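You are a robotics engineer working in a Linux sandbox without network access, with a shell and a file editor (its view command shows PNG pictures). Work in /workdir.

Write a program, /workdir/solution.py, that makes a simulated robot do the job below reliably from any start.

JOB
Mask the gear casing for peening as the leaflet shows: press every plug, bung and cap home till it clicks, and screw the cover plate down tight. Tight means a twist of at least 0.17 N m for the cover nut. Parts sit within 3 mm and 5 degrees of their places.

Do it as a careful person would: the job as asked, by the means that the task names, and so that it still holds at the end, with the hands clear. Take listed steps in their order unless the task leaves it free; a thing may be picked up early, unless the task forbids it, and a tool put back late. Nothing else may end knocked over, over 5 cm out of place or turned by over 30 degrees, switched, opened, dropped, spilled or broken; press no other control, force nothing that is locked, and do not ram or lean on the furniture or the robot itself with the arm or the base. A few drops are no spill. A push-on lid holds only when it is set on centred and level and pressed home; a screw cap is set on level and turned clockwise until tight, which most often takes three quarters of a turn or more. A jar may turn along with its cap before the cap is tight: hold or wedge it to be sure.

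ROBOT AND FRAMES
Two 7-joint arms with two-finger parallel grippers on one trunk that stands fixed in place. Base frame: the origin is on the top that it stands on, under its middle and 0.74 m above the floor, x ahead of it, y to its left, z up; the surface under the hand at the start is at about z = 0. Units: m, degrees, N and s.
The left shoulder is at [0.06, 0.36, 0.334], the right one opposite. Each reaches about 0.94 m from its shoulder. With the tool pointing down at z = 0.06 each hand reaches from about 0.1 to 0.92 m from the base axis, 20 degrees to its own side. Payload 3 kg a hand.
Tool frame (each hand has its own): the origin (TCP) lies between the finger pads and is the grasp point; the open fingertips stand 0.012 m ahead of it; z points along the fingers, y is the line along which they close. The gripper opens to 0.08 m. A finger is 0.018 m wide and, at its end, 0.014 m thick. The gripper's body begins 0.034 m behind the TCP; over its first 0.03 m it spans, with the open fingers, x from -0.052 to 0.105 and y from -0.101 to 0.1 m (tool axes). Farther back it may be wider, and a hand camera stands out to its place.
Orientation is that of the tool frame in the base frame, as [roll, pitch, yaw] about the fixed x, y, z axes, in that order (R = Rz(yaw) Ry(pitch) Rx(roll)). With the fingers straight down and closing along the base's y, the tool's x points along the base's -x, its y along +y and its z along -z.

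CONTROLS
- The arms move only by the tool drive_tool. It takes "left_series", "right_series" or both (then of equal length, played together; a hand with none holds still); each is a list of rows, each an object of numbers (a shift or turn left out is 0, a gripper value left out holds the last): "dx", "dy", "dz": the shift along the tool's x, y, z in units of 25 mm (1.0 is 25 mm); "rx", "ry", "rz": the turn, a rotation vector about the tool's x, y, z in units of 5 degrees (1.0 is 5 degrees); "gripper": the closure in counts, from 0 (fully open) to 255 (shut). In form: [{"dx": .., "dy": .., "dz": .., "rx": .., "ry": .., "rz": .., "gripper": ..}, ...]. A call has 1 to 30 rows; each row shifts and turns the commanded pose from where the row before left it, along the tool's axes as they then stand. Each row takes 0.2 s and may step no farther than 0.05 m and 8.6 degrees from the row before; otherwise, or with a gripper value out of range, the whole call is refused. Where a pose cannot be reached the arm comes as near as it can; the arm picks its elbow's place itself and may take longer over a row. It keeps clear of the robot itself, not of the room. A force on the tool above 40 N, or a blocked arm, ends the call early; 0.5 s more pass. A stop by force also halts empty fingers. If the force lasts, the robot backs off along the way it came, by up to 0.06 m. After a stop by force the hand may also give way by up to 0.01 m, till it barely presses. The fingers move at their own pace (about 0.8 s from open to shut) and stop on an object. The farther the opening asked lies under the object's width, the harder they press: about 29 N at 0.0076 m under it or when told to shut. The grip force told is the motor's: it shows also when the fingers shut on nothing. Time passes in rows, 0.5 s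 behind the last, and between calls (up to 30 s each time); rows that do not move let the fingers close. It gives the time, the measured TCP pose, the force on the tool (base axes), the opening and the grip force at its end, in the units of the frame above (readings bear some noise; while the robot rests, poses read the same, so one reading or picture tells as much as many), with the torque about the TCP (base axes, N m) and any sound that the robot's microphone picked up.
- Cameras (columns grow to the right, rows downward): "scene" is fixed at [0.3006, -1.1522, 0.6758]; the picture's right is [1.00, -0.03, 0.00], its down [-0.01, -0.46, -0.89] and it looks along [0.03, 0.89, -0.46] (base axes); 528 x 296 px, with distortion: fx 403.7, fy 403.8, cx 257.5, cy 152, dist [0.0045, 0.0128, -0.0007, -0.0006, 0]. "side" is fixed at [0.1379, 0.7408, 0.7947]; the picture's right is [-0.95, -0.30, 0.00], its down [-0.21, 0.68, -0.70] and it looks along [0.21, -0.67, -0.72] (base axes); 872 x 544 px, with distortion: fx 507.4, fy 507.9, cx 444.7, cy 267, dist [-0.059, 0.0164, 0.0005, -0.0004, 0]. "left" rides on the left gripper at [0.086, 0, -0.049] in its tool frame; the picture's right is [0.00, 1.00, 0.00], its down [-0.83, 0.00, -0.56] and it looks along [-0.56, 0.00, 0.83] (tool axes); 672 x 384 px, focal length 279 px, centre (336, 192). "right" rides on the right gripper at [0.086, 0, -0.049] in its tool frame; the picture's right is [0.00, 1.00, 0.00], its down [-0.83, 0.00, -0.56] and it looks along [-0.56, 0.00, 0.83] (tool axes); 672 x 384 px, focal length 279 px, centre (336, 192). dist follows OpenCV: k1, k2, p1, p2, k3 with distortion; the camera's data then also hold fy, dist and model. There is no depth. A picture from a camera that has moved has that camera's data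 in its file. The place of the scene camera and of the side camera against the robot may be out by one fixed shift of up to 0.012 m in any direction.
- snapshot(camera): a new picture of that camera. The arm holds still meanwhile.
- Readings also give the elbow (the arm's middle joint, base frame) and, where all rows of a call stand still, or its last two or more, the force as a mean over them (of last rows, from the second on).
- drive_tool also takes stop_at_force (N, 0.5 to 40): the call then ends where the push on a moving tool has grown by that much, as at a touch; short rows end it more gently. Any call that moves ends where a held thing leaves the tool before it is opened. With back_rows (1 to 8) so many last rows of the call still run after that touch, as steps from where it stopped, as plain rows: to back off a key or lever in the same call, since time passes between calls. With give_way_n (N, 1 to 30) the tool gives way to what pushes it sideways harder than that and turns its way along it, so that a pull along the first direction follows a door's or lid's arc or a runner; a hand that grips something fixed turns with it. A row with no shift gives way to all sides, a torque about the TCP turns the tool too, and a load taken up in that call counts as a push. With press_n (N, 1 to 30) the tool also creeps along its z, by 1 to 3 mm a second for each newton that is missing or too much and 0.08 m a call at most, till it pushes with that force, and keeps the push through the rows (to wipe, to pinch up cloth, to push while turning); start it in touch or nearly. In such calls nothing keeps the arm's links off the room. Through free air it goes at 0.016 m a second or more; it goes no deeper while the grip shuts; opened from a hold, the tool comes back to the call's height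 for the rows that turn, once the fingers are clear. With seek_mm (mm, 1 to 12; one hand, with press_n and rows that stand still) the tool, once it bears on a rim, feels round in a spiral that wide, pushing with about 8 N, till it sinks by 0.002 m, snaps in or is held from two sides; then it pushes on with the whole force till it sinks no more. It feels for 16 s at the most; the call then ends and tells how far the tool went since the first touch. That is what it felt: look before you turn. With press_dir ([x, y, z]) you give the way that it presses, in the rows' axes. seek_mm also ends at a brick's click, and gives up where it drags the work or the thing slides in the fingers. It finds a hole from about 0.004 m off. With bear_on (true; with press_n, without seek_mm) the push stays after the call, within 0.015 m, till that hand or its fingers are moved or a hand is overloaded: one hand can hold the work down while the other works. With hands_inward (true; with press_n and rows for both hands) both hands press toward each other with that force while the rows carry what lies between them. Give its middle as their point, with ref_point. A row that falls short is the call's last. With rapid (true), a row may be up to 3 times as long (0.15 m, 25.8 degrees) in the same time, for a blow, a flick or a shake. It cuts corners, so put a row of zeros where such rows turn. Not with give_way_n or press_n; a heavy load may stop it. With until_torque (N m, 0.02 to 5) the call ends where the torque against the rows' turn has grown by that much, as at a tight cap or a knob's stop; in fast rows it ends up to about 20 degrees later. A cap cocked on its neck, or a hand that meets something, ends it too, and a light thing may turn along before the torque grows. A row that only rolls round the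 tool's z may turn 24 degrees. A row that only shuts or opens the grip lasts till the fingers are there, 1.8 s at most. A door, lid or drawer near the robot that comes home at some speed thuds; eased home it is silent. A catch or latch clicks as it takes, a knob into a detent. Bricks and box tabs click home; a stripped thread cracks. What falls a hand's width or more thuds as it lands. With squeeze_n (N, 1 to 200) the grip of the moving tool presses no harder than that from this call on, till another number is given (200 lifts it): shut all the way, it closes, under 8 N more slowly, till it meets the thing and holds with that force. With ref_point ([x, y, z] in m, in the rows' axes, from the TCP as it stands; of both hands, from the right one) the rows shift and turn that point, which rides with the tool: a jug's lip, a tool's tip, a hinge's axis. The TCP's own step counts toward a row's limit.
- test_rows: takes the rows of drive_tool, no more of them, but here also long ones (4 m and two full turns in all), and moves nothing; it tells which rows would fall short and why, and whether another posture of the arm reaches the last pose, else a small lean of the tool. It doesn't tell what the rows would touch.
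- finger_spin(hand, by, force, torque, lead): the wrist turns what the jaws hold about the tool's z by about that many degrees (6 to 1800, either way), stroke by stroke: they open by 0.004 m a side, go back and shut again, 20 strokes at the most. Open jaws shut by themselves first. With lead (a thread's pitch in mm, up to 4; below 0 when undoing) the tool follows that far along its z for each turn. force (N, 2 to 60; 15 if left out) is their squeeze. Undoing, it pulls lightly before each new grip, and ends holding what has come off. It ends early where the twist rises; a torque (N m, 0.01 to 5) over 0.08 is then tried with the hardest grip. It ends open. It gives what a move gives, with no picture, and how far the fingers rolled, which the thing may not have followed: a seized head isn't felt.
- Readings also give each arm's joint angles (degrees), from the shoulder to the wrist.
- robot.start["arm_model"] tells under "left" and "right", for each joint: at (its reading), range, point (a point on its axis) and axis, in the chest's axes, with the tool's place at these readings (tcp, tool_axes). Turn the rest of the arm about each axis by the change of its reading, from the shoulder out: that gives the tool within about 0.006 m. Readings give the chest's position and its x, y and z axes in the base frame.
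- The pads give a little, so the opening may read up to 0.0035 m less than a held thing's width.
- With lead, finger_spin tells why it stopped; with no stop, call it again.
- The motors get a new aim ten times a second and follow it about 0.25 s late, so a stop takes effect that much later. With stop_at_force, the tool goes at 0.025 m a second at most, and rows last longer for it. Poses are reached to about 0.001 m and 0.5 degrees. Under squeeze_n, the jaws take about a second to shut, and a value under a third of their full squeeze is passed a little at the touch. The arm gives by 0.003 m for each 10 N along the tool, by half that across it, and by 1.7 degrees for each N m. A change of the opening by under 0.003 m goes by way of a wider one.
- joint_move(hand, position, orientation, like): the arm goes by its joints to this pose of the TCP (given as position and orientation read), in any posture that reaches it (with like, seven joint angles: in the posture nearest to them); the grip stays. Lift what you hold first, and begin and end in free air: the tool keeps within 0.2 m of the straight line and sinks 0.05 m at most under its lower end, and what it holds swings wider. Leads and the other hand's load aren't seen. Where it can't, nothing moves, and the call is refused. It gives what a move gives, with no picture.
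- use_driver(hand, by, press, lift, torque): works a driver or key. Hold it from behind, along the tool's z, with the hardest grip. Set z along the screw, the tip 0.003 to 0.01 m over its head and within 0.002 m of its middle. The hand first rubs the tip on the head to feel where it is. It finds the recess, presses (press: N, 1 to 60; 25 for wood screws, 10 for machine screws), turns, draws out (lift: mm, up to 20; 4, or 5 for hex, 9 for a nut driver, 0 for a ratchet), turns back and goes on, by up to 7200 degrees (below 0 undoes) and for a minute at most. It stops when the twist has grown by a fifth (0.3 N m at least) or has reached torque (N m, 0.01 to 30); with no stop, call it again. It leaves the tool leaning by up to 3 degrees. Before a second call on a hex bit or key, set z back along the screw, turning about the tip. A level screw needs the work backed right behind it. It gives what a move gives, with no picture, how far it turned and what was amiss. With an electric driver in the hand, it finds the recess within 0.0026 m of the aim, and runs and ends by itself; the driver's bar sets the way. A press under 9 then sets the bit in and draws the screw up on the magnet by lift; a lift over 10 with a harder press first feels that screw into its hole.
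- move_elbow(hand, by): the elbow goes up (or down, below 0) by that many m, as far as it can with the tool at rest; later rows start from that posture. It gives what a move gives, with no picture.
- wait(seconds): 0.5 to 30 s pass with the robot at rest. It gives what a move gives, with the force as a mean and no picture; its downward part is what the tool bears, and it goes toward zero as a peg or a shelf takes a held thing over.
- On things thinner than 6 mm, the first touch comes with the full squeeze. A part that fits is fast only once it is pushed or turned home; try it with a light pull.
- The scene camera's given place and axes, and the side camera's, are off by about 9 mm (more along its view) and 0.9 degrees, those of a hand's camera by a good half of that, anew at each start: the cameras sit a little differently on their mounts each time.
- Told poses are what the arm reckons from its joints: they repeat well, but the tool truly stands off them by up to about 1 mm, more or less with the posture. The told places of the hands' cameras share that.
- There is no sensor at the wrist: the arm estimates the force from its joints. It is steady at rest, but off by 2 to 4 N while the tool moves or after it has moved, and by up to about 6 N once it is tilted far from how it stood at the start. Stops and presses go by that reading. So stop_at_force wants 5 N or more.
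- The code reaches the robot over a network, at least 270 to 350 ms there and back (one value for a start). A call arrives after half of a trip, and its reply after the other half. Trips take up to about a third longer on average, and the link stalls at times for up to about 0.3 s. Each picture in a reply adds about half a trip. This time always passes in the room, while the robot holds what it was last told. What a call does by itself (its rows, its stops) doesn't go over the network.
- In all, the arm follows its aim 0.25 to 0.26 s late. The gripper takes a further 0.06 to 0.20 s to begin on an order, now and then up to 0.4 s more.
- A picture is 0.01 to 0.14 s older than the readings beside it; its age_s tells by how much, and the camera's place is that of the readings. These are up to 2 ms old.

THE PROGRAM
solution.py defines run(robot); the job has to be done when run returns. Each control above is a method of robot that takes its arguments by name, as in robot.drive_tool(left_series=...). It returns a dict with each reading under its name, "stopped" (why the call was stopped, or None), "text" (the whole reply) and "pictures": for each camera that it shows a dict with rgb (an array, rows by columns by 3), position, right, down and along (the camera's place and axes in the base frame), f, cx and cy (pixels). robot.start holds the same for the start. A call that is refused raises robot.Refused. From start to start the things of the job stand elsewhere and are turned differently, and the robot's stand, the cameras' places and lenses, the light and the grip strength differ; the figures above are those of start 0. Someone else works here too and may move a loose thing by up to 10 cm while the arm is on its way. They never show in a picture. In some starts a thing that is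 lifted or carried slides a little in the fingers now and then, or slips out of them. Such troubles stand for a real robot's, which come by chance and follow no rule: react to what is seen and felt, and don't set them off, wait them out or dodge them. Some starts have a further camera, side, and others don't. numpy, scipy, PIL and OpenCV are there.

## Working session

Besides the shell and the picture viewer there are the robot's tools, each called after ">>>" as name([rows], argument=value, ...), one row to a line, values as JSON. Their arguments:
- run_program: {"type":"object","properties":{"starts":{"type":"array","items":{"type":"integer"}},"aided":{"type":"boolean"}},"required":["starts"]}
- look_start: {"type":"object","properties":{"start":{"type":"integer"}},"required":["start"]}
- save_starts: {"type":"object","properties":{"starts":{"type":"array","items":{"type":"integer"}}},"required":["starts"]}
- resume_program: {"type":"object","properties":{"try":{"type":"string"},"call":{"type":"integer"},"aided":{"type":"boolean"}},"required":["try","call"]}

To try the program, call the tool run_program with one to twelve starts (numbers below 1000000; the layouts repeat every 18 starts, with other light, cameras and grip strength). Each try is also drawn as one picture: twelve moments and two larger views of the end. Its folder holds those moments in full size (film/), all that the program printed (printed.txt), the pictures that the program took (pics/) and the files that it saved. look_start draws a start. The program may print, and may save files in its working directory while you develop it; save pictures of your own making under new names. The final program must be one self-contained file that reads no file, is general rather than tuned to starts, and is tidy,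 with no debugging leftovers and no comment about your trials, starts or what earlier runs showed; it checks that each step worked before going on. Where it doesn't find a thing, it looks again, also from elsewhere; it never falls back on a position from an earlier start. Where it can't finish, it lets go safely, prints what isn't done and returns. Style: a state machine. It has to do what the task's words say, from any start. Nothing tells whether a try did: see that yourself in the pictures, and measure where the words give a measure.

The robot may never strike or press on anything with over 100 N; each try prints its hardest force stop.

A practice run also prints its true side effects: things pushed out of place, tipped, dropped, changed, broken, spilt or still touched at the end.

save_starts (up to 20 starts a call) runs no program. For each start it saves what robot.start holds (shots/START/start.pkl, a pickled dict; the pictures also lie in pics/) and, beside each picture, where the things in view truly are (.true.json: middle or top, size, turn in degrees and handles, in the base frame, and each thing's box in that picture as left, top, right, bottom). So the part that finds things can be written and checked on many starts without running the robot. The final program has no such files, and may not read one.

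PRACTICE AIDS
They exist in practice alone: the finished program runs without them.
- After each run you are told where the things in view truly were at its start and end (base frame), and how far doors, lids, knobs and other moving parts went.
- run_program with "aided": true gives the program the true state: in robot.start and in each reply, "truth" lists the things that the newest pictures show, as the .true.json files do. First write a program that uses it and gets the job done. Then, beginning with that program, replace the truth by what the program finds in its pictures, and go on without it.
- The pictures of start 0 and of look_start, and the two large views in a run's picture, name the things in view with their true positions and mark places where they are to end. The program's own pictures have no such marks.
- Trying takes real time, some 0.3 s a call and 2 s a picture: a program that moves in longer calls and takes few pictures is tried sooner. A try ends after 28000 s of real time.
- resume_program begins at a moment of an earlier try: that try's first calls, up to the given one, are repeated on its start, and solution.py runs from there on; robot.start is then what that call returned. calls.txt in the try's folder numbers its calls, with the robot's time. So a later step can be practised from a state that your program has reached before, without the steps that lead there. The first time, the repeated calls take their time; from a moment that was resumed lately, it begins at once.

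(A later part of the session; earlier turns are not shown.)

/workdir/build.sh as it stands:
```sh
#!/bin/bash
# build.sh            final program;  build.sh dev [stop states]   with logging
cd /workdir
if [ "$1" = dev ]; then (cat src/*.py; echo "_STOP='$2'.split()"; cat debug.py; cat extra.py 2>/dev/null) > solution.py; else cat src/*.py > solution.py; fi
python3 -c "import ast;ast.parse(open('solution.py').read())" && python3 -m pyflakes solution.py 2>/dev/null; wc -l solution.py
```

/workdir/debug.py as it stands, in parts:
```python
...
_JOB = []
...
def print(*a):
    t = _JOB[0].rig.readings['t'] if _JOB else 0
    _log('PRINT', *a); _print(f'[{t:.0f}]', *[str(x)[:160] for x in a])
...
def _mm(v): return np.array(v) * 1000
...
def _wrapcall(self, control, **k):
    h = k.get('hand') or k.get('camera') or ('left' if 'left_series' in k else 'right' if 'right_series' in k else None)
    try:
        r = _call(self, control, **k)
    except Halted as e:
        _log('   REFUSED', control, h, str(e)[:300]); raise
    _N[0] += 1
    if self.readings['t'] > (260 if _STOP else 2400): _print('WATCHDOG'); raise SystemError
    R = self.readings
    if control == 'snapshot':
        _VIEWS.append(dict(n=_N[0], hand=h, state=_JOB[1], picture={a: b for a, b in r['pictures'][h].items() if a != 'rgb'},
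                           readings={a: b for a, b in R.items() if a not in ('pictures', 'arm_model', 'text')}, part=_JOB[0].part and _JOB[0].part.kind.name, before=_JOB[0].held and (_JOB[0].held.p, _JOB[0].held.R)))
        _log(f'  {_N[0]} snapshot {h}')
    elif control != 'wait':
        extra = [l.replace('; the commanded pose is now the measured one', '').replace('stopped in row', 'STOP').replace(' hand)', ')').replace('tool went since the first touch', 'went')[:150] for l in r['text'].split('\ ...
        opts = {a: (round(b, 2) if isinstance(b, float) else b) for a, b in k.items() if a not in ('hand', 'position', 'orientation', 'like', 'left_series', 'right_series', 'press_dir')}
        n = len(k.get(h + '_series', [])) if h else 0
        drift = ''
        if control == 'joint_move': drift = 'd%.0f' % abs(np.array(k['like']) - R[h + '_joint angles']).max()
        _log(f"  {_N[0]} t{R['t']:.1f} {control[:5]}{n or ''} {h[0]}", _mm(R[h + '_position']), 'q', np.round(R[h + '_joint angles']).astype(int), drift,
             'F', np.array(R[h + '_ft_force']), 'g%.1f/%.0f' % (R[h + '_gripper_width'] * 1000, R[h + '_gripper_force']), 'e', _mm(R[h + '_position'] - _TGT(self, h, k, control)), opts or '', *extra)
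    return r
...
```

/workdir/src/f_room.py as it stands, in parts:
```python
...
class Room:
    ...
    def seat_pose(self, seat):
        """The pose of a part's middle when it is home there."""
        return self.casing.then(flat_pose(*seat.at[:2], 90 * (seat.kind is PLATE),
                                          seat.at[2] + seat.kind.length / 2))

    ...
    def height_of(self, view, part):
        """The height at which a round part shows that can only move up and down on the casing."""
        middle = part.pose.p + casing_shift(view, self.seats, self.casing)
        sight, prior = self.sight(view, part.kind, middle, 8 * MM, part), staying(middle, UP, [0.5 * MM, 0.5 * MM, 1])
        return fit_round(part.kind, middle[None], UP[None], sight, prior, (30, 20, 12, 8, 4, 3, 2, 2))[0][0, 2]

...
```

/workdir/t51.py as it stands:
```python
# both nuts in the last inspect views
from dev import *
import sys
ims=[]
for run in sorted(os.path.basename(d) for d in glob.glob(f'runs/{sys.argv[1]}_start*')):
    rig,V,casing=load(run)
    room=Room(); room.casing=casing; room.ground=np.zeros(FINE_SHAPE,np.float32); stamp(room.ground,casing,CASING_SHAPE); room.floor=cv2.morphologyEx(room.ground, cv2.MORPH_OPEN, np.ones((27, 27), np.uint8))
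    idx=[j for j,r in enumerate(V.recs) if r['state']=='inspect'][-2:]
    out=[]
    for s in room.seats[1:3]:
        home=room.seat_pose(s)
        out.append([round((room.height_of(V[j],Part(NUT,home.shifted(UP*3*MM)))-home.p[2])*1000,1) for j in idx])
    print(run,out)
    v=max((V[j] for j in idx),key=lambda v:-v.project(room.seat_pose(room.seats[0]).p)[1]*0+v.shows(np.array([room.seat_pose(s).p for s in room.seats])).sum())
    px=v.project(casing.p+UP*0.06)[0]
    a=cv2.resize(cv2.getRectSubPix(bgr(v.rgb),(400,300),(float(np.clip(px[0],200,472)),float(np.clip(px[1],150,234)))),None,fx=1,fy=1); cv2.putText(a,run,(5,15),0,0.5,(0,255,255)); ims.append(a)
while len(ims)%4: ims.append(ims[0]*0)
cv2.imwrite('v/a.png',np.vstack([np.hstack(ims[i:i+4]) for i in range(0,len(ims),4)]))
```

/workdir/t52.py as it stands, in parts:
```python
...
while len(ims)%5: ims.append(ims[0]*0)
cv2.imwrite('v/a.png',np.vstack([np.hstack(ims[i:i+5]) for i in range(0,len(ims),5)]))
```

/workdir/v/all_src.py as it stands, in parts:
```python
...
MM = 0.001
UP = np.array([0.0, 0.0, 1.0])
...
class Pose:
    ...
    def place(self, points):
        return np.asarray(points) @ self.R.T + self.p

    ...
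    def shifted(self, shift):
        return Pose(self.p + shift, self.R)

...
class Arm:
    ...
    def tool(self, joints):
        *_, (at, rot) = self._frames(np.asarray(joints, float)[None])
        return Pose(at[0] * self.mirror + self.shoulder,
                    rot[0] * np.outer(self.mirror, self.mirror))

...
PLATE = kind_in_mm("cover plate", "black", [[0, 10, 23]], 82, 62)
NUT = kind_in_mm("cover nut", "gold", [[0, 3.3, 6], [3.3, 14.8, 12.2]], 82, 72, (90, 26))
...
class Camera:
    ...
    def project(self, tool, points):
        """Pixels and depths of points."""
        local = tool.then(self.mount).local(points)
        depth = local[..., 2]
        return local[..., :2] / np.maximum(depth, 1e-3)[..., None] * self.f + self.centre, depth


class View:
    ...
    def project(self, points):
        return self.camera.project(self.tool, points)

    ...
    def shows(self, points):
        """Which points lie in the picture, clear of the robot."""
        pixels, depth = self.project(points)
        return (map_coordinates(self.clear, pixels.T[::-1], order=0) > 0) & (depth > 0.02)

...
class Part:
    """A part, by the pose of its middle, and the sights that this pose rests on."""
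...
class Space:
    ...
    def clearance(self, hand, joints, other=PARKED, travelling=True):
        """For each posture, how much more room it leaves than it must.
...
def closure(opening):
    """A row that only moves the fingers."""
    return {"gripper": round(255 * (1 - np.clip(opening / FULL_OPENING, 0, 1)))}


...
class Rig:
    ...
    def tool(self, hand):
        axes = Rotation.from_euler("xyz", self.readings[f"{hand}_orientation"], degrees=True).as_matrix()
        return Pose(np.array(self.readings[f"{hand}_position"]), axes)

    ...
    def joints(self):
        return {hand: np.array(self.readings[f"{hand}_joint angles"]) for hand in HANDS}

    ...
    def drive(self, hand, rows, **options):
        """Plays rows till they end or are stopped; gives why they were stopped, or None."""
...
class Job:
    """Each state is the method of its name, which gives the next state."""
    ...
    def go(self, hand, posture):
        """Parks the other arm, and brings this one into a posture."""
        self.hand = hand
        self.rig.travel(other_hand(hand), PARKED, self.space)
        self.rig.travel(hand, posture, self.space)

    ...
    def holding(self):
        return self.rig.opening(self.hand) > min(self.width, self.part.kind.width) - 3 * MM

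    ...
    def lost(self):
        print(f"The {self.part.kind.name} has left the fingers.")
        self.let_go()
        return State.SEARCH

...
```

```bash
cd /workdir; python3 - <<'E'
s=open('t51.py').read()
s=s.replace("""    out=[]
    for s in room.seats[1:3]:
        home=room.seat_pose(s)
        out.append([round((room.height_of(V[j],Part(NUT,home.shifted(UP*3*MM)))-home.p[2])*1000,1) for j in idx])
    print(run,out)
""","").replace("v=max((V[j] for j in idx),key=lambda v:-v.project(room.seat_pose(room.seats[0]).p)[1]*0+v.shows(np.array([room.seat_pose(s).p for s in room.seats])).sum())",
"v=min((V[j] for j in idx),key=lambda v:v.project(room.seat_pose(room.seats[0]).p)[0][1])").replace("px=v.project(casing.p+UP*0.06)[0]","px=v.project(room.seat_pose(room.seats[0]).p)[0]").replace("(400,300),(float(np.clip(px[0],200,472)),float(np.clip(px[1],150,234)))),None,fx=1,fy=1)","(200,170),(float(np.clip(px[0],100,572)),float(np.clip(px[1],85,299)))),None,fx=1.5,fy=1.5)").replace("%4","%5").replace("i+4","i+5").replace("len(ims),4","len(ims),5")
open('t51.py','w').write(s)
E
OMP_NUM_THREADS=1 python3 t51.py 029; cat > stp.sh <<'E'
grep -E "stroke \(|^TIGHTEN" runs/$1_start*/log.txt | sed -E 's/runs\/([^\/]*)\/log.txt: */\1 /; s/stroke \(//; s/, 0.3\)//; s/, 0.16\)/s/; s/TIGHTEN.*/|/' | awk '{a[$1]=a[$1] " " $2} END{for(k in a) print k, a[k]}' | sed 's/270 270 270 270 270 270 270 270/8x/g' | sort | cut -c1-200
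E
bash stp.sh 029; grep -E "above 40|over 40|40 N" runs/029_start*/log.txt | sed -E "s/ e \[[^]]*\]//; s/ q \[[^]]*\]//" | cut -c1-220
```

```text
029_start117  | 8x 23s 270s 207s 95s 270s | 270s 62s 33s 270 270 270 270 270 270 | 8x 23s 31s 270 270 270 270 270 270
029_start118  | 8x 23s 0s 33 91 242 8 | 8x 34s 38s 270 270 57 270 270 270
029_start120  | 8x 15s 16s 270 52 55 56 | 8x 15s 3s 12 24 144 112
029_start121  | 8x 26s -1s 270 270 270 270 254 270 | 8x 270s 0s 2s 270 270 270 270 270 270
029_start122  | 8x 16s 6s 38 16 50 | 8x 12s 22s 2 24 3
029_start123  | 8x 21s 0s 189 5 6 32 | 8x 17s 24s 207 35 5 39
029_start124  | 8x 20s 2s 31 3 8 | 8x 26s 1s 10 29 4
029_start125  | 8x 23s 0s 7 6 41 | 8x 18s 19s 113 79 77
029_start126  | 8x 28s 3s 12 34 11 | 8x 35s 4s 6 270 7 10
029_start127  | 8x 13s 47s 177 270 270 270 270 208 | 8x 270s 142s 270s 55s | 117s 29s 270 270 270 224 270 270
runs/029_start118/log.txt:  191 t448.0 drive12 l [304.9 -23.7  88.3]  F [ 1.   0.1 -0.6] g24.1/27 {'until_torque': 0.3} STOP 4 (left): the force on the tool passed its limit at 40 N (the readings are from after the stop)
runs/029_start123/log.txt:  179 t421.7 drive1 l [306.  -24.1  88.5]  F [-1.1  0.9  0.7] g23.6/32  STOP 1 (left): the force on the tool passed its limit at 40 N (the readings are from after the stop)
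runs/029_start123/log.txt:  186 t435.1 drive12 l [304.5 -24.6  87.6]  F [0.2 1.6 6.1] g23.7/32 {'until_torque': 0.3} STOP 11 (left): the force on the tool passed its limit at 40 N (the readings are from after the stop)
runs/029_start125/log.txt:  329 t788.0 drive11 r [270.2 -67.3  90.5]  F [-0.5  0.2  3.5] g0.1/1 {'stop_at_force': 22} heard: snap STOP 9 (right): the force on the tool passed its limit at 40 N (the readings are from afte
runs/029_start127/log.txt:  121 t261.8 drive12 l [306.8 -73.5  87.6]  F [-0.9 -1.4 -0.5] g24.4/21 {'until_torque': 0.3} STOP 10 (left): the force on the tool passed its limit at 40 N (the readings are from after the stop
runs/029_start127/log.txt:  136 t306.9 drive12 l [304.8 -73.6  87.2]  F [0.1 0.1 1.3] g24.3/22 {'until_torque': 0.3} STOP 11 (left): the force on the tool passed its limit at 40 N (the readings are from after the stop)
runs/029_start127/log.txt:  217 t516.0 drive12 l [375.6 -74.1  87.5]  F [-0.9 -2.2 -0.6] g24.4/21 {'until_torque': 0.3} STOP 12 (left): the force on the tool passed its limit at 40 N (the readings are from after the stop
```

View /workdir/v/a.png

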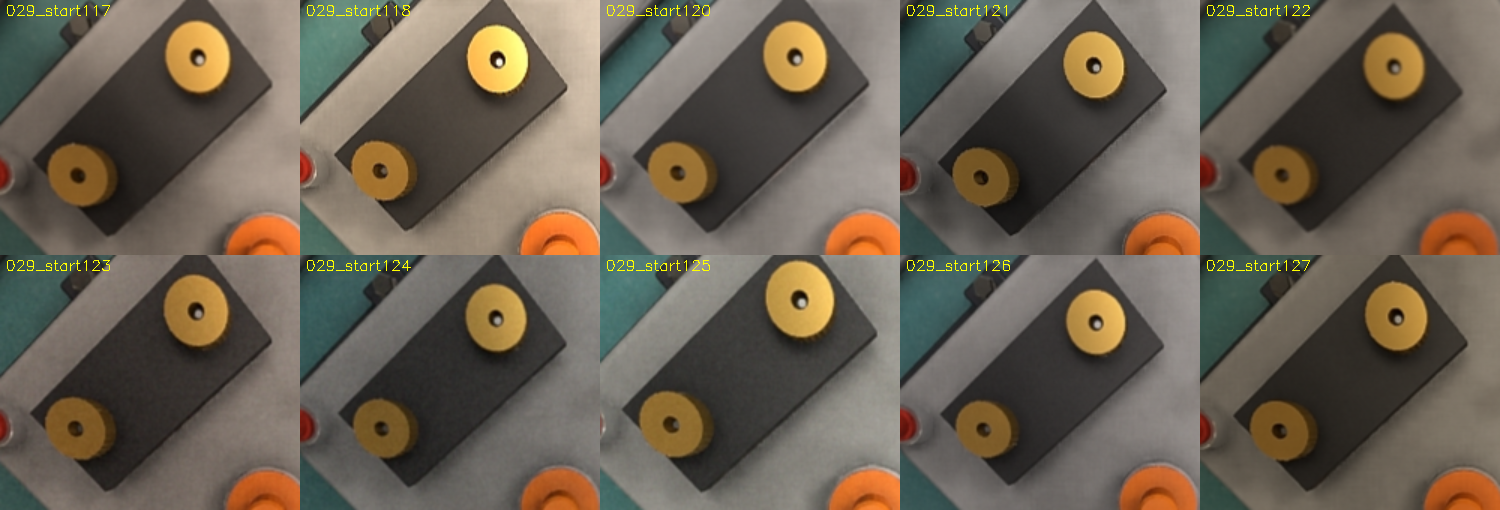

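```bash
cd /workdir; head -20 extra_test.py; grep -h -B3 "has left the fingers" runs/02[5-9]*/log.txt | grep -E "held thing left" | sed -E "s/ e \[[^]]*\]//; s/ q \[[^]]*\]//; s/ F \[[^]]*\]//" | grep -v PRINT | cut -c1-110 | head -50; grep -c "has left the fingers" runs/02[5-9]*/log.txt | awk -F: '{s+=$2;n++} END{print s,n}'
```

```text
import re as _re
def run(robot):
    job = Job(robot); rig = job.rig; _JOB[:] = [job, 'x']
    out = []
    def row(a, b):
        return dict(zip(ROW_NAMES, np.r_[(b.p - a.p) @ a.R / ROW_SHIFT, np.degrees(to_rotvec(a.R.T @ b.R)) / ROW_TURN].tolist()))
    def test(hand, poses, tag):
        ps = [rig.aims[hand]] + poses
        r = robot.test_rows(**{hand + '_series': [row(a, b) for a, b in zip(ps, ps[1:])]})
        out.append((tag, hand, rig.joints, [(p.p, p.R) for p in ps], r['text']))
    def at(hand, pose):
        q, _ = job.space.posture(hand, pose, rig.joints[hand]); job.go(hand, q)
    for hand in HANDS:
        tool = rig.tool(hand)
        rig.glide(hand, Pose(np.array([min(tool.p[0], 0.42), tool.p[1], max(tool.p[2], 0.34)]), tool.R))
    try:
        axis = np.array([0.06, -0.36, 0])
        for hand in ('left',):
            at(hand, Pose(np.array([0.30, -0.28, 0.2]), pointing_down(200, 0)))
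            rig.drive(hand, [closure(0.024)])
  60 t134.4 drive19 l [339.9 -23.4  90.3]  g0.0/18 {'stop_at_force': 7} STOP 11 (left): the held thing left th
  141 t290.0 drive3 l [372.6 -23.8 138.5]  g0.0/31  STOP 3 (left): the held thing left the tool
  251 t522.1 drive3 l [373.9 -24.9 136.2]  g0.0/28  STOP 3 (left): the held thing left the tool
  296 t601.8 drive3 r [373.2 -23.4 136.6]  g0.0/31  STOP 3 (right): the held thing left the tool
  342 t688.5 drive5 l [372.6 -23.3 142.7]  g0.0/28  STOP 3 (left): the held thing left the tool
  387 t766.3 drive3 r [373.4 -24.1 125.3]  g0.0/31  STOP 3 (right): the held thing left the tool
  477 t928.2 drive3 r [372.4 -23.2 137.1]  g0.0/31  STOP 3 (right): the held thing left the tool
  567 t1094.7 drive3 r [374.3 -23.9 136.2]  g0.0/23  STOP 3 (right): the held thing left the tool
  78 t168.3 drive6 l [501.7  66.5 150.3]  g0.0/18  STOP 6 (left): the held thing left the tool
  214 t551.9 drive6 l [581.5 433.5 151.9]  g0.0/20  STOP 6 (left): the held thing left the tool
  385 t1024.0 drive6 r [432.7 122.2 150.9]  g0.0/24  STOP 6 (right): the held thing left the tool
  82 t178.3 drive6 r [ 428.3 -442.7  149.4]  g0.0/33  STOP 6 (right): the held thing left the tool
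  405 t922.0 drive6 r [497.8 231.  149.4]  g0.0/35  STOP 6 (right): the held thing left the tool
  56 t138.6 drive6 r [320.5 -66.1 149.4]  g0.0/29  STOP 6 (right): the held thing left the tool
  56 t127.9 drive6 l [ 299.7 -301.2  152. ]  g0.0/24  STOP 6 (left): the held thing left the tool
  97 t211.7 drive6 l [ 298.7 -299.5  149.7]  g0.0/24  STOP 6 (left): the held thing left the tool
  81 t186.0 drive6 l [405.1 -21.5 150.1]  g0.0/17  STOP 6 (left): the held thing left the tool
  172 t420.4 drive6 r [179.8  67.7 147.5]  g0.0/16  STOP 6 (right): the held thing left the tool
29 53
```

```bash
cd /workdir && cat > extra_drop.py <<'E'

# practice only: let go of parts during the carry, to exercise the recovery
_RNG = []
_DROPS = [0]
_carry = Job.carry
def _dropping_carry(self):
    if not _RNG: _RNG.append(np.random.default_rng(int(abs(self.room.casing.p[0]) * 1e9) % 100000))
    rng, kind = _RNG[0], self.part.kind
    if self.sets == 0 and _DROPS[0] < 9 and rng.random() < (0.5 if kind is NUT else 0.15 if kind is PLATE else 0.33):
        _DROPS[0] += 1
        _JOB[:] = [self, 'carry']
        start, goal = self.rig.joints[self.hand], self.plan.place.above
        share = rng.random() * (rng.random() < 0.65)
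        stop = start + share * (goal - start)
        if share > 0.05 and self.space.clearance(self.hand, stop[None])[0] > 0:
            self.go(self.hand, stop)
        print('DROP', kind.name, _mm(self.rig.tool(self.hand).p))
        self.rig.drive(self.hand, [closure(self.width + 12 * MM), {}, {}])
        self.rig.drive(self.hand, [closure(0)])
        self.stance = None
        if not self.holding(): return self.lost()
    return _carry(self)
Job.carry = _dropping_carry
E
cp extra_drop.py extra.py; sed -i 's/else 2400/else 4200/' debug.py; ./build.sh dev
```

```text
2487 solution.py
```

>>> run_program(starts=[200,201,202,203,204,205,206,207,208], aided=true)

```text
start 200: the program ran to its end; ended at 1562 s after 719 calls; force stops 0; side effects: none; picture: runs/030_start200/film.png
truly, at the start (base frame, m): cover plate middle [0.32, -0.065, 0.009], turned -84.0 degrees; small plug middle [0.456, 0.556, 0.029], turned -102.0 degrees; small plug middle [0.429, 0.486, 0.029], turned -77.0 degrees; small plug middle [0.297, 0.455, 0.017], turned -158.0 degrees; small plug middle [0.336, 0.653, 0.008], turned -176.0 degrees; small plug middle [0.414, 0.624, 0.029], turned -12.0 degrees; small plug middle [0.468, 0.599, 0.017], turned 134.0 degrees; wide plug middle [0.474, 0.377, 0.011], turned -133.0 degrees; wide plug middle [0.385, 0.663, 0.017], turned 41.0 degrees; large bung middle [0.46, -0.027, 0.021], turned 178.0 degrees; small bung middle [0.46, -0.144, 0.021], turned 73.0 degrees; stud cap middle [0.482, 0.183, 0.011], turned -41.0 degrees; stud cap middle [0.192, -0.027, 0.011], turned 54.0 degrees; stud cap middle [0.211, -0.212, 0.011], turned 39.0 degrees; stud cap middle [0.38, -0.013, 0.015], turned -148.0 degrees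; cover nut middle [0.083, 0.115, 0.008], turned 28.0 degrees
truly, at the end (base frame, m): cover plate middle [0.34, 0.176, 0.067], turned -90.0 degrees; small plug middle [0.456, 0.556, 0.029], turned -102.0 degrees; small plug middle [0.429, 0.486, 0.029], turned -77.0 degrees; small plug middle [0.297, 0.455, 0.017], turned -158.0 degrees; small plug middle [0.336, 0.653, 0.008], turned -176.0 degrees; small plug middle [0.414, 0.624, 0.029], turned -12.0 degrees; small plug middle [0.468, 0.599, 0.017], turned 134.0 degrees; wide plug middle [0.317, 0.396, 0.069], turned 132.0 degrees; wide plug middle [0.363, 0.396, 0.069], turned 25.0 degrees; large bung middle [0.34, 0.336, 0.069], turned 163.0 degrees; small bung middle [0.34, 0.256, 0.069], turned 73.0 degrees; stud cap middle [0.27, 0.232, 0.067], turned -109.0 degrees; stud cap middle [0.018, 0.089, 0.007], turned -176.0 degrees; stud cap middle [0.41, 0.232, 0.067], turned 40.0 degrees; stud cap middle [0.27, 0.343, 0.067], turned 87.0 degrees; cover nut middle [0.374, 0.176, 0.079], turned -71.0 degrees
[130] DROP cover plate [320.2 -66.  149.6]
[133] The cover plate has left the fingers.
[622] DROP wide plug [397.2 497.2 152.6]
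[625] The wide plug has left the fingers.
[802] DROP wide plug [ 404.7 -270.4  149.6]
[805] The wide plug has left the fingers.
[891] DROP wide plug [ 408.6 -271.   149. ]
[894] The wide plug has left the fingers.
[1110] DROP stud cap [368.2 221.  149.7]
[1113] The stud cap has left the fingers.
[1192] DROP stud cap [353.5 220.8 149.3]
[1195] The stud cap has left the fingers.
[1327] DROP stud cap [267.9 331.7 152.2]
[1330] The stud cap has left the fingers.
[1411] Halted in approach: the hand fell short
[1468] Halted in approach: the hand fell short
[1471] Halted in approach: the hand fell short
[1474] Halted in approach: the hand fell short
[1478] Halted in approach: the hand fell short
[1482] Halted in approach: the hand fell short
[1485] Halted in approach: the hand fell short
[1489] Halted in approach: the hand fell short
[1492] Halted in approach: the hand fell short
[1496] Halted in approach: the hand fell short
[1499] Halted in approach: the hand fell short
[1503] Halted in approach: the hand fell short
[1506] Halted in approach: the hand fell short
[1510] Halted in approach: the hand fell short
[1513] Halted in approach: the hand fell short
[1517] Halted in approach: the hand fell short
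[1520] Halted in approach: the hand fell short
[1524] Halted in approach: the hand fell short
[1528] Halted in approach: the hand fell short
[1531] Halted in approach: the hand fell short
[1535] Halted in approach: the hand fell short
[1538] Halted in approach: the hand fell short
[1542] Halted in approach: the hand fell short
[1545] Halted in approach: the hand fell short
[1550] Halted in approach: the hand fell short
[1554] Halted in approach: the hand fell short
[1562] Not done: stud cap, small plug, small plug, small plug, small plug, small plug, small plug.
tilts smallpl:96 studcap:88

start 201: the program ran to its end; ended at 2036 s after 944 calls; force stops 0; side effects: cover nut on the floor; picture: runs/030_start201/film.png
truly, at the start (base frame, m): cover plate middle [0.242, -0.143, 0.009], turned 131.0 degrees; small plug middle [0.187, 0.179, 0.027], turned 84.0 degrees; small plug middle [0.203, 0.464, 0.017], turned -131.0 degrees; small plug middle [0.157, 0.1, 0.017], turned 15.0 degrees; small plug middle [0.464, 0.39, 0.017], turned 135.0 degrees; small plug middle [0.411, 0.429, 0.017], turned -11.0 degrees; small plug middle [0.222, 0.297, 0.017], turned 57.0 degrees; wide plug middle [0.334, 0.348, 0.029], turned 141.0 degrees; wide plug middle [0.403, 0.479, 0.017], turned -179.0 degrees; large bung middle [0.335, -0.369, 0.017], turned 160.0 degrees; small bung middle [0.326, -0.189, 0.021], turned -89.0 degrees; stud cap middle [0.433, 0.122, 0.011], turned -176.0 degrees; stud cap middle [0.465, -0.166, 0.011], turned 44.0 degrees; stud cap middle [0.081, -0.043, 0.011], turned 116.0 degrees; stud cap middle [0.333, -0.096, 0.015], turned 25.0 degrees; cover nut middle [0.575, -0.256, 0.008], turned 7.0 degrees
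truly, at the end (base frame, m): cover plate middle [0.29, 0.027, 0.067], turned 91.0 degrees; small plug middle [0.218, 0.246, 0.069], turned 69.0 degrees; small plug middle [0.362, 0.246, 0.069], turned -176.0 degrees; small plug middle [0.216, 0.14, 0.069], turned -59.0 degrees; small plug middle [0.363, -0.008, 0.069], turned 75.0 degrees; small plug middle [0.364, 0.14, 0.069], turned -56.0 degrees; small plug middle [0.217, -0.008, 0.069], turned -37.0 degrees; wide plug middle [0.267, 0.246, 0.069], turned 156.0 degrees; wide plug middle [0.313, 0.246, 0.069], turned 136.0 degrees; large bung middle [0.29, 0.186, 0.069], turned 70.0 degrees; small bung middle [0.29, 0.106, 0.069], turned -54.0 degrees; stud cap middle [0.22, 0.193, 0.067], turned -177.0 degrees; stud cap middle [0.22, 0.082, 0.067], turned 149.0 degrees; stud cap middle [0.36, 0.193, 0.067], turned 129.0 degrees; stud cap middle [0.36, 0.082, 0.067], turned -162.0 degrees; cover nut middle [0.579, -1.374, -0.727], turned -89.0 degrees
[182] DROP cover nut [429.7 -41.5 150.3]
[186] The cover nut has left the fingers.
[272] DROP cover nut [376.7 -16.8 153.3]
[276] The cover nut has left the fingers.
[378] DROP cover nut [337.5  -2.7 154.3]
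[381] The cover nut has left the fingers.
[881] The cover nut didn't stay on its seat.
[984] DROP cover nut [319.9  22.9 149.4]
[988] The cover nut has left the fingers.
[1083] DROP cover nut [ 461.5 -422.6  208.4]
[1086] The cover nut has left the fingers.
[1160] DROP small bung [ 325.7 -189.4  150. ]
[1163] The small bung has left the fingers.
[1232] DROP small bung [339.6 -39.1 156.8]
[1234] The small bung has left the fingers.
[1581] DROP stud cap [ 465.1 -165.8  151.2]
[1584] The stud cap has left the fingers.
[1780] DROP small plug [213.3 164.9 147.4]
[1783] The small plug has left the fingers.
[2036] Not done: cover nut.
tilts covernu:90

start 202: the program ran to its end; ended at 1883 s after 881 calls; force stops 1, the hardest at 40 N; side effects: none; picture: runs/030_start202/film.png
truly, at the start (base frame, m): cover plate middle [0.296, -0.302, 0.005], turned 96.0 degrees; small plug middle [0.343, 0.586, 0.008], turned 179.0 degrees; small plug middle [0.33, 0.423, 0.029], turned -68.0 degrees; small plug middle [0.286, 0.637, 0.017], turned 59.0 degrees; small plug middle [0.438, 0.562, 0.017], turned 146.0 degrees; small plug middle [0.431, 0.243, 0.017], turned -10.0 degrees; small plug middle [0.376, 0.428, 0.017], turned 138.0 degrees; wide plug middle [0.154, 0.486, 0.017], turned 108.0 degrees; wide plug middle [0.471, 0.457, 0.017], turned -112.0 degrees; large bung middle [0.378, -0.094, 0.021], turned -168.0 degrees; small bung middle [0.165, 0.049, 0.017], turned 48.0 degrees; stud cap middle [0.442, 0.088, 0.011], turned -94.0 degrees; stud cap middle [0.141, -0.156, 0.011], turned 164.0 degrees; stud cap middle [0.201, -0.162, 0.015], turned 156.0 degrees; stud cap middle [0.288, 0.042, 0.011], turned 157.0 degrees; cover nut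 middle [0.47, -0.067, 0.008], turned -18.0 degrees
truly, at the end (base frame, m): cover plate middle [0.29, 0.126, 0.067], turned 90.0 degrees; small plug middle [0.363, 0.092, 0.069], turned -131.0 degrees; small plug middle [0.364, 0.24, 0.069], turned -113.0 degrees; small plug middle [0.218, 0.346, 0.069], turned 44.0 degrees; small plug middle [0.217, 0.092, 0.069], turned -3.0 degrees; small plug middle [0.216, 0.24, 0.069], turned 5.0 degrees; small plug middle [0.362, 0.346, 0.069], turned 93.0 degrees; wide plug middle [0.267, 0.346, 0.069], turned 4.0 degrees; wide plug middle [0.313, 0.346, 0.069], turned 143.0 degrees; large bung middle [0.29, 0.286, 0.069], turned -117.0 degrees; small bung middle [0.29, 0.206, 0.069], turned -59.0 degrees; stud cap middle [0.22, 0.182, 0.067], turned -33.0 degrees; stud cap middle [0.36, 0.293, 0.067], turned 178.0 degrees; stud cap middle [0.36, 0.182, 0.067], turned 157.0 degrees; stud cap middle [0.22, 0.293, 0.067], turned -158.0 degrees; cover nut middle [0.256, 0.126, 0.079], turned -4.0 degrees
[116] DROP cover plate [333.2 -53.5 173.7]
[119] The cover plate has left the fingers.
[226] DROP cover nut [347.2  69.3 149.9]
[229] The cover nut has left the fingers.
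[326] DROP cover nut [346.6 -33.  150.3]
[329] The cover nut has left the fingers.
[422] The cover nut doesn't lie as planned.
[451] DROP cover nut [346.9 -41.1 150.6]
[454] The cover nut has left the fingers.
[554] DROP cover nut [324.4  -4.9 130.4]
[557] The cover nut has left the fingers.
[638] DROP cover nut [419.9  46.7 150. ]
[641] The cover nut has left the fingers.
[770] DROP cover nut [ 419.6 -206.6  150.4]
[774] The cover nut has left the fingers.
[894] DROP cover nut [ 362.8 -165.5  149.8]
[897] The cover nut has left the fingers.
[1198] DROP large bung [379.  127.7 161.7]
[1201] The large bung has left the fingers.
[1883] Not done: cover nut.
tilts

start 203: the program ran to its end; ended at 2382 s after 995 calls; force stops 0; side effects: none; picture: runs/030_start203/film.png
truly, at the start (base frame, m): cover plate middle [0.305, -0.117, 0.009], turned 1.0 degrees; small plug middle [0.44, 0.529, 0.017], turned -73.0 degrees; small plug middle [0.218, 0.268, 0.01], turned -72.0 degrees; small plug middle [0.27, 0.589, 0.017], turned 127.0 degrees; small plug middle [0.237, 0.506, 0.017], turned 18.0 degrees; small plug middle [0.202, 0.34, 0.017], turned 178.0 degrees; small plug middle [0.17, 0.263, 0.008], turned 97.0 degrees; wide plug middle [0.482, 0.497, 0.017], turned 167.0 degrees; wide plug middle [0.472, 0.351, 0.011], turned 152.0 degrees; large bung middle [0.165, 0.005, 0.017], turned 97.0 degrees; small bung middle [0.444, -0.196, 0.021], turned 91.0 degrees; stud cap middle [0.146, -0.089, 0.011], turned -103.0 degrees; stud cap middle [0.512, 0.024, 0.011], turned -79.0 degrees; stud cap middle [0.466, 0.256, 0.011], turned 19.0 degrees; stud cap middle [0.294, -0.249, 0.015], turned 26.0 degrees; cover nut middle [0.394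, -0.302, 0.008], turned 69.0 degrees
truly, at the end (base frame, m): cover plate middle [0.34, 0.076, 0.067], turned 90.0 degrees; small plug middle [0.413, 0.042, 0.069], turned -118.0 degrees; small plug middle [0.267, 0.042, 0.069], turned 145.0 degrees; small plug middle [0.414, 0.19, 0.069], turned 53.0 degrees; small plug middle [0.412, 0.296, 0.069], turned -27.0 degrees; small plug middle [0.266, 0.19, 0.069], turned -167.0 degrees; small plug middle [0.268, 0.296, 0.069], turned 105.0 degrees; wide plug middle [0.363, 0.296, 0.069], turned 137.0 degrees; wide plug middle [0.755, 0.443, 0.011], turned 64.0 degrees; large bung middle [0.34, 0.236, 0.069], turned 61.0 degrees; small bung middle [0.34, 0.156, 0.069], turned 166.0 degrees; stud cap middle [0.27, 0.132, 0.067], turned -42.0 degrees; stud cap middle [0.27, 0.243, 0.067], turned -77.0 degrees; stud cap middle [0.41, 0.132, 0.067], turned 20.0 degrees; stud cap middle [0.41, 0.243, 0.067], turned 115.0 degrees; cover nut middle [0.306, 0.076, 0.079], turned 68.0 degrees
[171] DROP cover nut [499.7  66.9 150.2]
[174] The cover nut has left the fingers.
[273] DROP cover nut [497.6  68.1 149.3]
[276] The cover nut has left the fingers.
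[675] DROP small bung [ 444.  -197.1  150.4]
[679] The small bung has left the fingers.
[798] DROP large bung [324.7 212.9 127. ]
[801] The large bung has left the fingers.
[1108] DROP wide plug [554.1 427.7 150.2]
[1112] The wide plug has left the fingers.
[1273] The wide plug didn't go onto its seat.
[1277] Halted in carry: stopped in row 3 (left hand): the arm was blocked (arm near the robot's body); the commanded pose is now the measured one
[1281] Halted in carry: stopped in row 2 (left hand): the arm was blocked (arm near the robot's body); the commanded pose is now the measured one
[1285] Halted in carry: stopped in row 3 (left hand): the arm was blocked (arm near the robot's body); the commanded pose is now the measured one
[1289] Halted in carry: stopped in row 2 (left hand): the arm was blocked (arm near the robot's body); the commanded pose is now the measured one
[1293] Halted in carry: stopped in row 3 (left hand): the arm was blocked (arm near the robot's body); the commanded pose is now the measured one
[1297] Halted in carry: stopped in row 2 (left hand): the arm was blocked (arm near the robot's body); the commanded pose is now the measured one
[1301] Halted in carry: stopped in row 2 (left hand): the arm was blocked (arm near the robot's body); the commanded pose is now the measured one
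[1304] Halted in carry: stopped in row 2 (left hand): the arm was blocked (arm near the robot's body); the commanded pose is now the measured one
[1308] Halted in carry: stopped in row 3 (left hand): the arm was blocked (arm near the robot's body); the commanded pose is now the measured one
[1319] The wide plug didn't go onto its seat.
[1368] DROP wide plug [530.7 473.2 114.2]
[1371] The wide plug has left the fingers.
[1493] DROP wide plug [606.8 515.3 152. ]
[1497] The wide plug has left the fingers.
[1614] DROP wide plug [543.2 403.6 178.2]
[1617] The wide plug has left the fingers.
[2382] Not done: wide plug.
tilts wideplu:101

start 204: the program ran to its end; ended at 1475 s after 655 calls; force stops 1, the hardest at 40 N; side effects: none; picture: runs/030_start204/film.png
truly, at the start (base frame, m): cover plate middle [0.443, -0.296, 0.009], turned 12.0 degrees; small plug middle [0.202, 0.241, 0.017], turned -63.0 degrees; small plug middle [0.345, 0.258, 0.029], turned -7.0 degrees; small plug middle [0.461, 0.34, 0.017], turned -141.0 degrees; small plug middle [0.465, 0.007, 0.017], turned 145.0 degrees; small plug middle [0.271, 0.292, 0.029], turned -113.0 degrees; small plug middle [0.487, 0.088, 0.017], turned 83.0 degrees; wide plug middle [0.404, 0.27, 0.029], turned 41.0 degrees; wide plug middle [0.413, 0.143, 0.017], turned 30.0 degrees; large bung middle [0.498, -0.198, 0.017], turned -178.0 degrees; small bung middle [0.194, -0.33, 0.017], turned 85.0 degrees; stud cap middle [0.129, -0.196, 0.011], turned -140.0 degrees; stud cap middle [0.458, -0.417, 0.015], turned 113.0 degrees; stud cap middle [0.264, -0.422, 0.015], turned -88.0 degrees; stud cap middle [0.374, -0.212, 0.011], turned 84.0 degrees; cover nut middle [0.577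, -0.268, 0.008], turned 66.0 degrees
truly, at the end (base frame, m): cover plate middle [0.34, -0.124, 0.067], turned 90.0 degrees; small plug middle [0.414, -0.01, 0.069], turned -123.0 degrees; small plug middle [0.266, -0.01, 0.069], turned -7.0 degrees; small plug middle [0.413, -0.158, 0.069], turned 159.0 degrees; small plug middle [0.412, 0.096, 0.069], turned 145.0 degrees; small plug middle [0.267, -0.158, 0.069], turned 47.0 degrees; small plug middle [0.268, 0.096, 0.069], turned 83.0 degrees; wide plug middle [0.363, 0.096, 0.069], turned 71.0 degrees; wide plug middle [0.317, 0.096, 0.069], turned -30.0 degrees; large bung middle [0.34, 0.036, 0.069], turned -163.0 degrees; small bung middle [0.34, -0.044, 0.069], turned -177.0 degrees; stud cap middle [0.41, -0.068, 0.067], turned -138.0 degrees; stud cap middle [0.41, 0.043, 0.067], turned 113.0 degrees; stud cap middle [0.27, 0.043, 0.067], turned -1.0 degrees; stud cap middle [0.27, -0.068, 0.067], turned 112.0 degrees; cover nut middle [0.306, -0.124, 0.079], turned 158.0 degrees
[547] DROP small bung [339.7 -45.5 149.9]
[550] The small bung has left the fingers.
[843] DROP stud cap [ 262.9 -421.3  150.5]
[846] The stud cap has left the fingers.
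[1130] DROP small plug [344.2 212.3 149.2]
[1134] The small plug has left the fingers.
[1475] The casing is masked.
tilts

start 205: the program ran to its end; ended at 2035 s after 963 calls; force stops 0; side effects: none; picture: runs/030_start205/film.png
truly, at the start (base frame, m): cover plate middle [0.304, -0.246, 0.009], turned -105.0 degrees; small plug middle [0.316, 0.481, 0.017], turned -165.0 degrees; small plug middle [0.201, 0.199, 0.008], turned 93.0 degrees; small plug middle [0.512, 0.08, 0.017], turned -152.0 degrees; small plug middle [0.487, 0.22, 0.017], turned -155.0 degrees; small plug middle [0.338, 0.347, 0.02], turned -143.0 degrees; small plug middle [0.246, 0.278, 0.017], turned -66.0 degrees; wide plug middle [0.428, 0.294, 0.029], turned -150.0 degrees; wide plug middle [0.499, 0.29, 0.017], turned 149.0 degrees; large bung middle [0.497, -0.014, 0.017], turned -88.0 degrees; small bung middle [0.554, -0.289, 0.017], turned -137.0 degrees; stud cap middle [0.532, -0.221, 0.011], turned -16.0 degrees; stud cap middle [0.144, -0.118, 0.011], turned 67.0 degrees; stud cap middle [0.258, -0.31, 0.015], turned -171.0 degrees; stud cap middle [0.443, -0.319, 0.015], turned -70.0 degrees; cover nut middle [0.171, -0.032, 0.008], turned -124.0 degrees
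truly, at the end (base frame, m): cover plate middle [0.34, -0.023, 0.067], turned -90.0 degrees; small plug middle [0.413, -0.057, 0.07], turned 122.0 degrees; small plug middle [0.266, 0.091, 0.069], turned -165.0 degrees; small plug middle [0.414, 0.09, 0.069], turned -151.0 degrees; small plug middle [0.268, 0.196, 0.069], turned -140.0 degrees; small plug middle [0.267, -0.058, 0.069], turned -41.0 degrees; small plug middle [0.412, 0.196, 0.069], turned -141.0 degrees; wide plug middle [0.363, 0.196, 0.069], turned -179.0 degrees; wide plug middle [0.317, 0.196, 0.069], turned 165.0 degrees; large bung middle [0.34, 0.136, 0.069], turned -50.0 degrees; small bung middle [0.34, 0.056, 0.069], turned -107.0 degrees; stud cap middle [0.41, 0.032, 0.067], turned -60.0 degrees; stud cap middle [0.41, 0.143, 0.067], turned 157.0 degrees; stud cap middle [0.27, 0.032, 0.067], turned 144.0 degrees; stud cap middle [0.27, 0.143, 0.067], turned 64.0 degrees; cover nut middle [0.306, -0.024, 0.079], turned -148.0 degrees
[184] DROP cover nut [423.7 -41.3 151.8]
[187] The cover nut has left the fingers.
[402] DROP cover nut [470.7 -82.8 149.8]
[405] The cover nut has left the fingers.
[494] DROP cover nut [385.6 -32.4 151.1]
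[497] The cover nut has left the fingers.
[742] DROP large bung [421.8  72.5 149.3]
[745] The large bung has left the fingers.
[895] DROP large bung [358.  154.8 150.2]
[898] The large bung has left the fingers.
[1071] DROP stud cap [ 441.9 -318.7  150.1]
[1074] The stud cap has left the fingers.
[1218] DROP stud cap [286.9 -30.5 158.1]
[1221] The stud cap has left the fingers.
[1361] DROP stud cap [ 454.  -252.4  150. ]
[1364] The stud cap has left the fingers.
[1727] DROP small plug [461.1 160.6 151. ]
[1730] The small plug has left the fingers.
[2035] The casing is masked.
tilts smallpl:4 smallpl:2

start 206: the program ran to its end; ended at 2104 s after 958 calls; force stops 0; side effects: none; picture: runs/030_start206/film.png
truly, at the start (base frame, m): cover plate middle [0.299, -0.302, 0.009], turned -160.0 degrees; small plug middle [0.385, 0.287, 0.029], turned 1.0 degrees; small plug middle [0.209, 0.275, 0.017], turned 88.0 degrees; small plug middle [0.508, 0.303, 0.017], turned -99.0 degrees; small plug middle [0.386, 0.245, 0.017], turned -163.0 degrees; small plug middle [0.511, 0.115, 0.017], turned -144.0 degrees; small plug middle [0.249, 0.477, 0.017], turned 104.0 degrees; wide plug middle [0.496, 0.208, 0.017], turned 126.0 degrees; wide plug middle [0.494, 0.395, 0.017], turned -167.0 degrees; large bung middle [0.392, -0.177, 0.021], turned -17.0 degrees; small bung middle [0.183, 0.061, 0.017], turned -9.0 degrees; stud cap middle [0.176, -0.119, 0.011], turned 178.0 degrees; stud cap middle [0.133, -0.246, 0.011], turned -175.0 degrees; stud cap middle [0.51, -0.139, 0.011], turned -32.0 degrees; cover nut middle [0.225, -0.315, 0.01], turned -66.0 degrees; cover nut middle [0.544, -0.208, 0.008], turned -21.0 degrees
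truly, at the end (base frame, m): cover plate middle [0.34, -0.024, 0.067], turned -90.0 degrees; small plug middle [0.414, 0.09, 0.069], turned -59.0 degrees; small plug middle [0.412, 0.196, 0.069], turned -2.0 degrees; small plug middle [0.413, -0.058, 0.069], turned -129.0 degrees; small plug middle [0.266, 0.09, 0.069], turned 151.0 degrees; small plug middle [0.268, 0.196, 0.069], turned -128.0 degrees; small plug middle [0.267, -0.058, 0.069], turned 59.0 degrees; wide plug middle [0.363, 0.196, 0.069], turned 61.0 degrees; wide plug middle [0.317, 0.196, 0.069], turned -172.0 degrees; large bung middle [0.34, 0.136, 0.069], turned 28.0 degrees; small bung middle [0.34, 0.056, 0.069], turned -24.0 degrees; stud cap middle [0.41, 0.032, 0.067], turned -137.0 degrees; stud cap middle [0.27, 0.032, 0.067], turned 70.0 degrees; stud cap middle [0.41, 0.143, 0.067], turned 108.0 degrees; stud cap middle [0.27, 0.143, 0.067], turned -64.0 degrees; cover nut middle [0.138, -0.32, 0.008], turned -88.0 degrees
[188] DROP cover nut [ 544.5 -207.8  150.1]
[191] The cover nut has left the fingers.
[311] DROP cover nut [ 223.1 -313.8  150.2]
[315] The cover nut has left the fingers.
[424] DROP cover nut [ 543.6 -208.2  150.5]
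[427] The cover nut has left the fingers.
[1106] DROP wide plug [331.6 199.7 150.8]
[1109] The wide plug has left the fingers.
[1300] DROP stud cap [478.1  41.9 162.8]
[1303] The stud cap has left the fingers.
[1373] DROP stud cap [ 401.8 -370.7  153.1]
[1376] The stud cap has left the fingers.
[1446] DROP stud cap [429.2 119.5 150.2]
[1449] The stud cap has left the fingers.
[1615] DROP stud cap [284.7  22.6 149.9]
[1618] The stud cap has left the fingers.
[1684] DROP stud cap [284.3  22.1 150.6]
[1687] The stud cap has left the fingers.
[2104] Not done: cover nut.
tilts covernu:180

start 207: the program ran to its end; ended at 1640 s after 718 calls; force stops 1, the hardest at 40 N; side effects: none; picture: runs/030_start207/film.png
truly, at the start (base frame, m): cover plate middle [0.298, -0.1, 0.009], turned 6.0 degrees; small plug middle [0.413, 0.36, 0.017], turned -35.0 degrees; small plug middle [0.235, 0.233, 0.027], turned -113.0 degrees; small plug middle [0.213, 0.296, 0.017], turned -141.0 degrees; small plug middle [0.45, 0.545, 0.017], turned 37.0 degrees; small plug middle [0.484, 0.412, 0.017], turned 29.0 degrees; small plug middle [0.508, 0.109, 0.017], turned 62.0 degrees; wide plug middle [0.383, 0.569, 0.017], turned 119.0 degrees; wide plug middle [0.255, 0.487, 0.017], turned 13.0 degrees; large bung middle [0.401, -0.334, 0.017], turned 11.0 degrees; small bung middle [0.33, -0.2, 0.021], turned -94.0 degrees; stud cap middle [0.171, -0.191, 0.011], turned 60.0 degrees; stud cap middle [0.17, -0.131, 0.011], turned 67.0 degrees; stud cap middle [0.389, -0.196, 0.015], turned -95.0 degrees; stud cap middle [0.593, -0.131, 0.011], turned -11.0 degrees; cover nut middle [0.181, 0.068, 0.008], turned -149.0 degrees
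truly, at the end (base frame, m): cover plate middle [0.34, 0.077, 0.067], turned -90.0 degrees; small plug middle [0.268, 0.296, 0.069], turned -35.0 degrees; small plug middle [0.266, 0.19, 0.069], turned -114.0 degrees; small plug middle [0.414, 0.19, 0.069], turned 145.0 degrees; small plug middle [0.267, 0.042, 0.069], turned -8.0 degrees; small plug middle [0.412, 0.296, 0.069], turned -1.0 degrees; small plug middle [0.413, 0.042, 0.069], turned 47.0 degrees; wide plug middle [0.317, 0.296, 0.069], turned 59.0 degrees; wide plug middle [0.363, 0.296, 0.069], turned 14.0 degrees; large bung middle [0.34, 0.236, 0.069], turned -79.0 degrees; small bung middle [0.34, 0.156, 0.069], turned -79.0 degrees; stud cap middle [0.41, 0.243, 0.067], turned 60.0 degrees; stud cap middle [0.27, 0.132, 0.067], turned -115.0 degrees; stud cap middle [0.41, 0.132, 0.067], turned 39.0 degrees; stud cap middle [0.27, 0.243, 0.067], turned -10.0 degrees; cover nut middle [0.374, 0.076, 0.079], turned -176.0 degrees
[117] The cover plate doesn't lie as planned.
[836] DROP stud cap [276.  -58.  150.1]
[840] The stud cap has left the fingers.
[957] DROP stud cap [278.3 -18.2 153.7]
[960] The stud cap has left the fingers.
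[1114] DROP stud cap [262.  -14.1 149.7]
[1116] The stud cap has left the fingers.
[1280] DROP stud cap [553.6 494.  150.3]
[1282] The stud cap has left the fingers.
[1640] The casing is masked.
tilts

start 208: the program ran to its end; ended at 2338 s after 978 calls; force stops 0; side effects: cover nut on the floor; picture: runs/030_start208/film.png
truly, at the start (base frame, m): cover plate middle [0.285, -0.292, 0.009], turned 178.0 degrees; small plug middle [0.465, 0.294, 0.017], turned -8.0 degrees; small plug middle [0.499, 0.232, 0.017], turned 176.0 degrees; small plug middle [0.464, 0.211, 0.017], turned -11.0 degrees; small plug middle [0.449, 0.441, 0.017], turned 166.0 degrees; small plug middle [0.327, 0.483, 0.017], turned 135.0 degrees; small plug middle [0.199, 0.293, 0.017], turned 120.0 degrees; wide plug middle [0.479, 0.048, 0.017], turned -116.0 degrees; wide plug middle [0.238, 0.437, 0.011], turned -100.0 degrees; large bung middle [0.542, -0.234, 0.017], turned -155.0 degrees; small bung middle [0.221, -0.194, 0.017], turned -101.0 degrees; stud cap middle [0.383, -0.309, 0.015], turned 0.0 degrees; stud cap middle [0.473, -0.256, 0.015], turned -155.0 degrees; stud cap middle [0.534, -0.307, 0.011], turned -144.0 degrees; stud cap middle [0.09, -0.049, 0.011], turned -118.0 degrees; cover nut middle [0.43, -0.444, 0.008], turned 79.0 degrees
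truly, at the end (base frame, m): cover plate middle [0.34, -0.024, 0.067], turned -90.0 degrees; small plug middle [0.412, 0.196, 0.069], turned -61.0 degrees; small plug middle [0.267, -0.058, 0.069], turned 52.0 degrees; small plug middle [0.414, 0.09, 0.069], turned -56.0 degrees; small plug middle [0.413, -0.058, 0.069], turned 46.0 degrees; small plug middle [0.266, 0.09, 0.069], turned 75.0 degrees; small plug middle [0.268, 0.196, 0.069], turned 92.0 degrees; wide plug middle [0.317, 0.196, 0.069], turned -146.0 degrees; wide plug middle [0.363, 0.196, 0.069], turned -56.0 degrees; large bung middle [0.34, 0.136, 0.069], turned -155.0 degrees; small bung middle [0.34, 0.056, 0.069], turned -56.0 degrees; stud cap middle [0.41, 0.143, 0.067], turned 49.0 degrees; stud cap middle [0.27, 0.032, 0.067], turned 113.0 degrees; stud cap middle [0.27, 0.143, 0.067], turned -127.0 degrees; stud cap middle [0.41, 0.032, 0.067], turned -25.0 degrees; cover nut middle [0.374, -0.024, 0.079], turned 110.0 degrees
[307] DROP cover nut [391.3 -12.1 152.8]
[310] The cover nut has left the fingers.
[439] DROP cover nut [492.4  88.9 150.9]
[442] The cover nut has left the fingers.
[560] DROP cover nut [511.4 125.9 149.3]
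[563] The cover nut has left the fingers.
[692] The cover nut has shifted in the fingers.
[842] The cover nut has shifted in the fingers.
[940] Halted in carry: stopped (right hand): the held thing left the tool; the commanded pose is now the measured one
[941] The cover nut has left the fingers.
[1266] DROP stud cap [201.5 -49.9 148.8]
[1269] The stud cap has left the fingers.
[1343] DROP stud cap [ 439.  -122.1  155.6]
[1346] The stud cap has left the fingers.
[1500] DROP stud cap [360.6 -87.6 161.9]
[1503] The stud cap has left the fingers.
[1788] DROP small plug [337.4 223.3 152.3]
[1791] The small plug has left the fingers.
[1920] DROP small plug [464.8 293.7 150.8]
[1923] The small plug has left the fingers.
[2203] DROP small plug [511.3 365.2 149.6]
[2206] The small plug has left the fingers.
[2337] Not done: cover nut.
tilts
```

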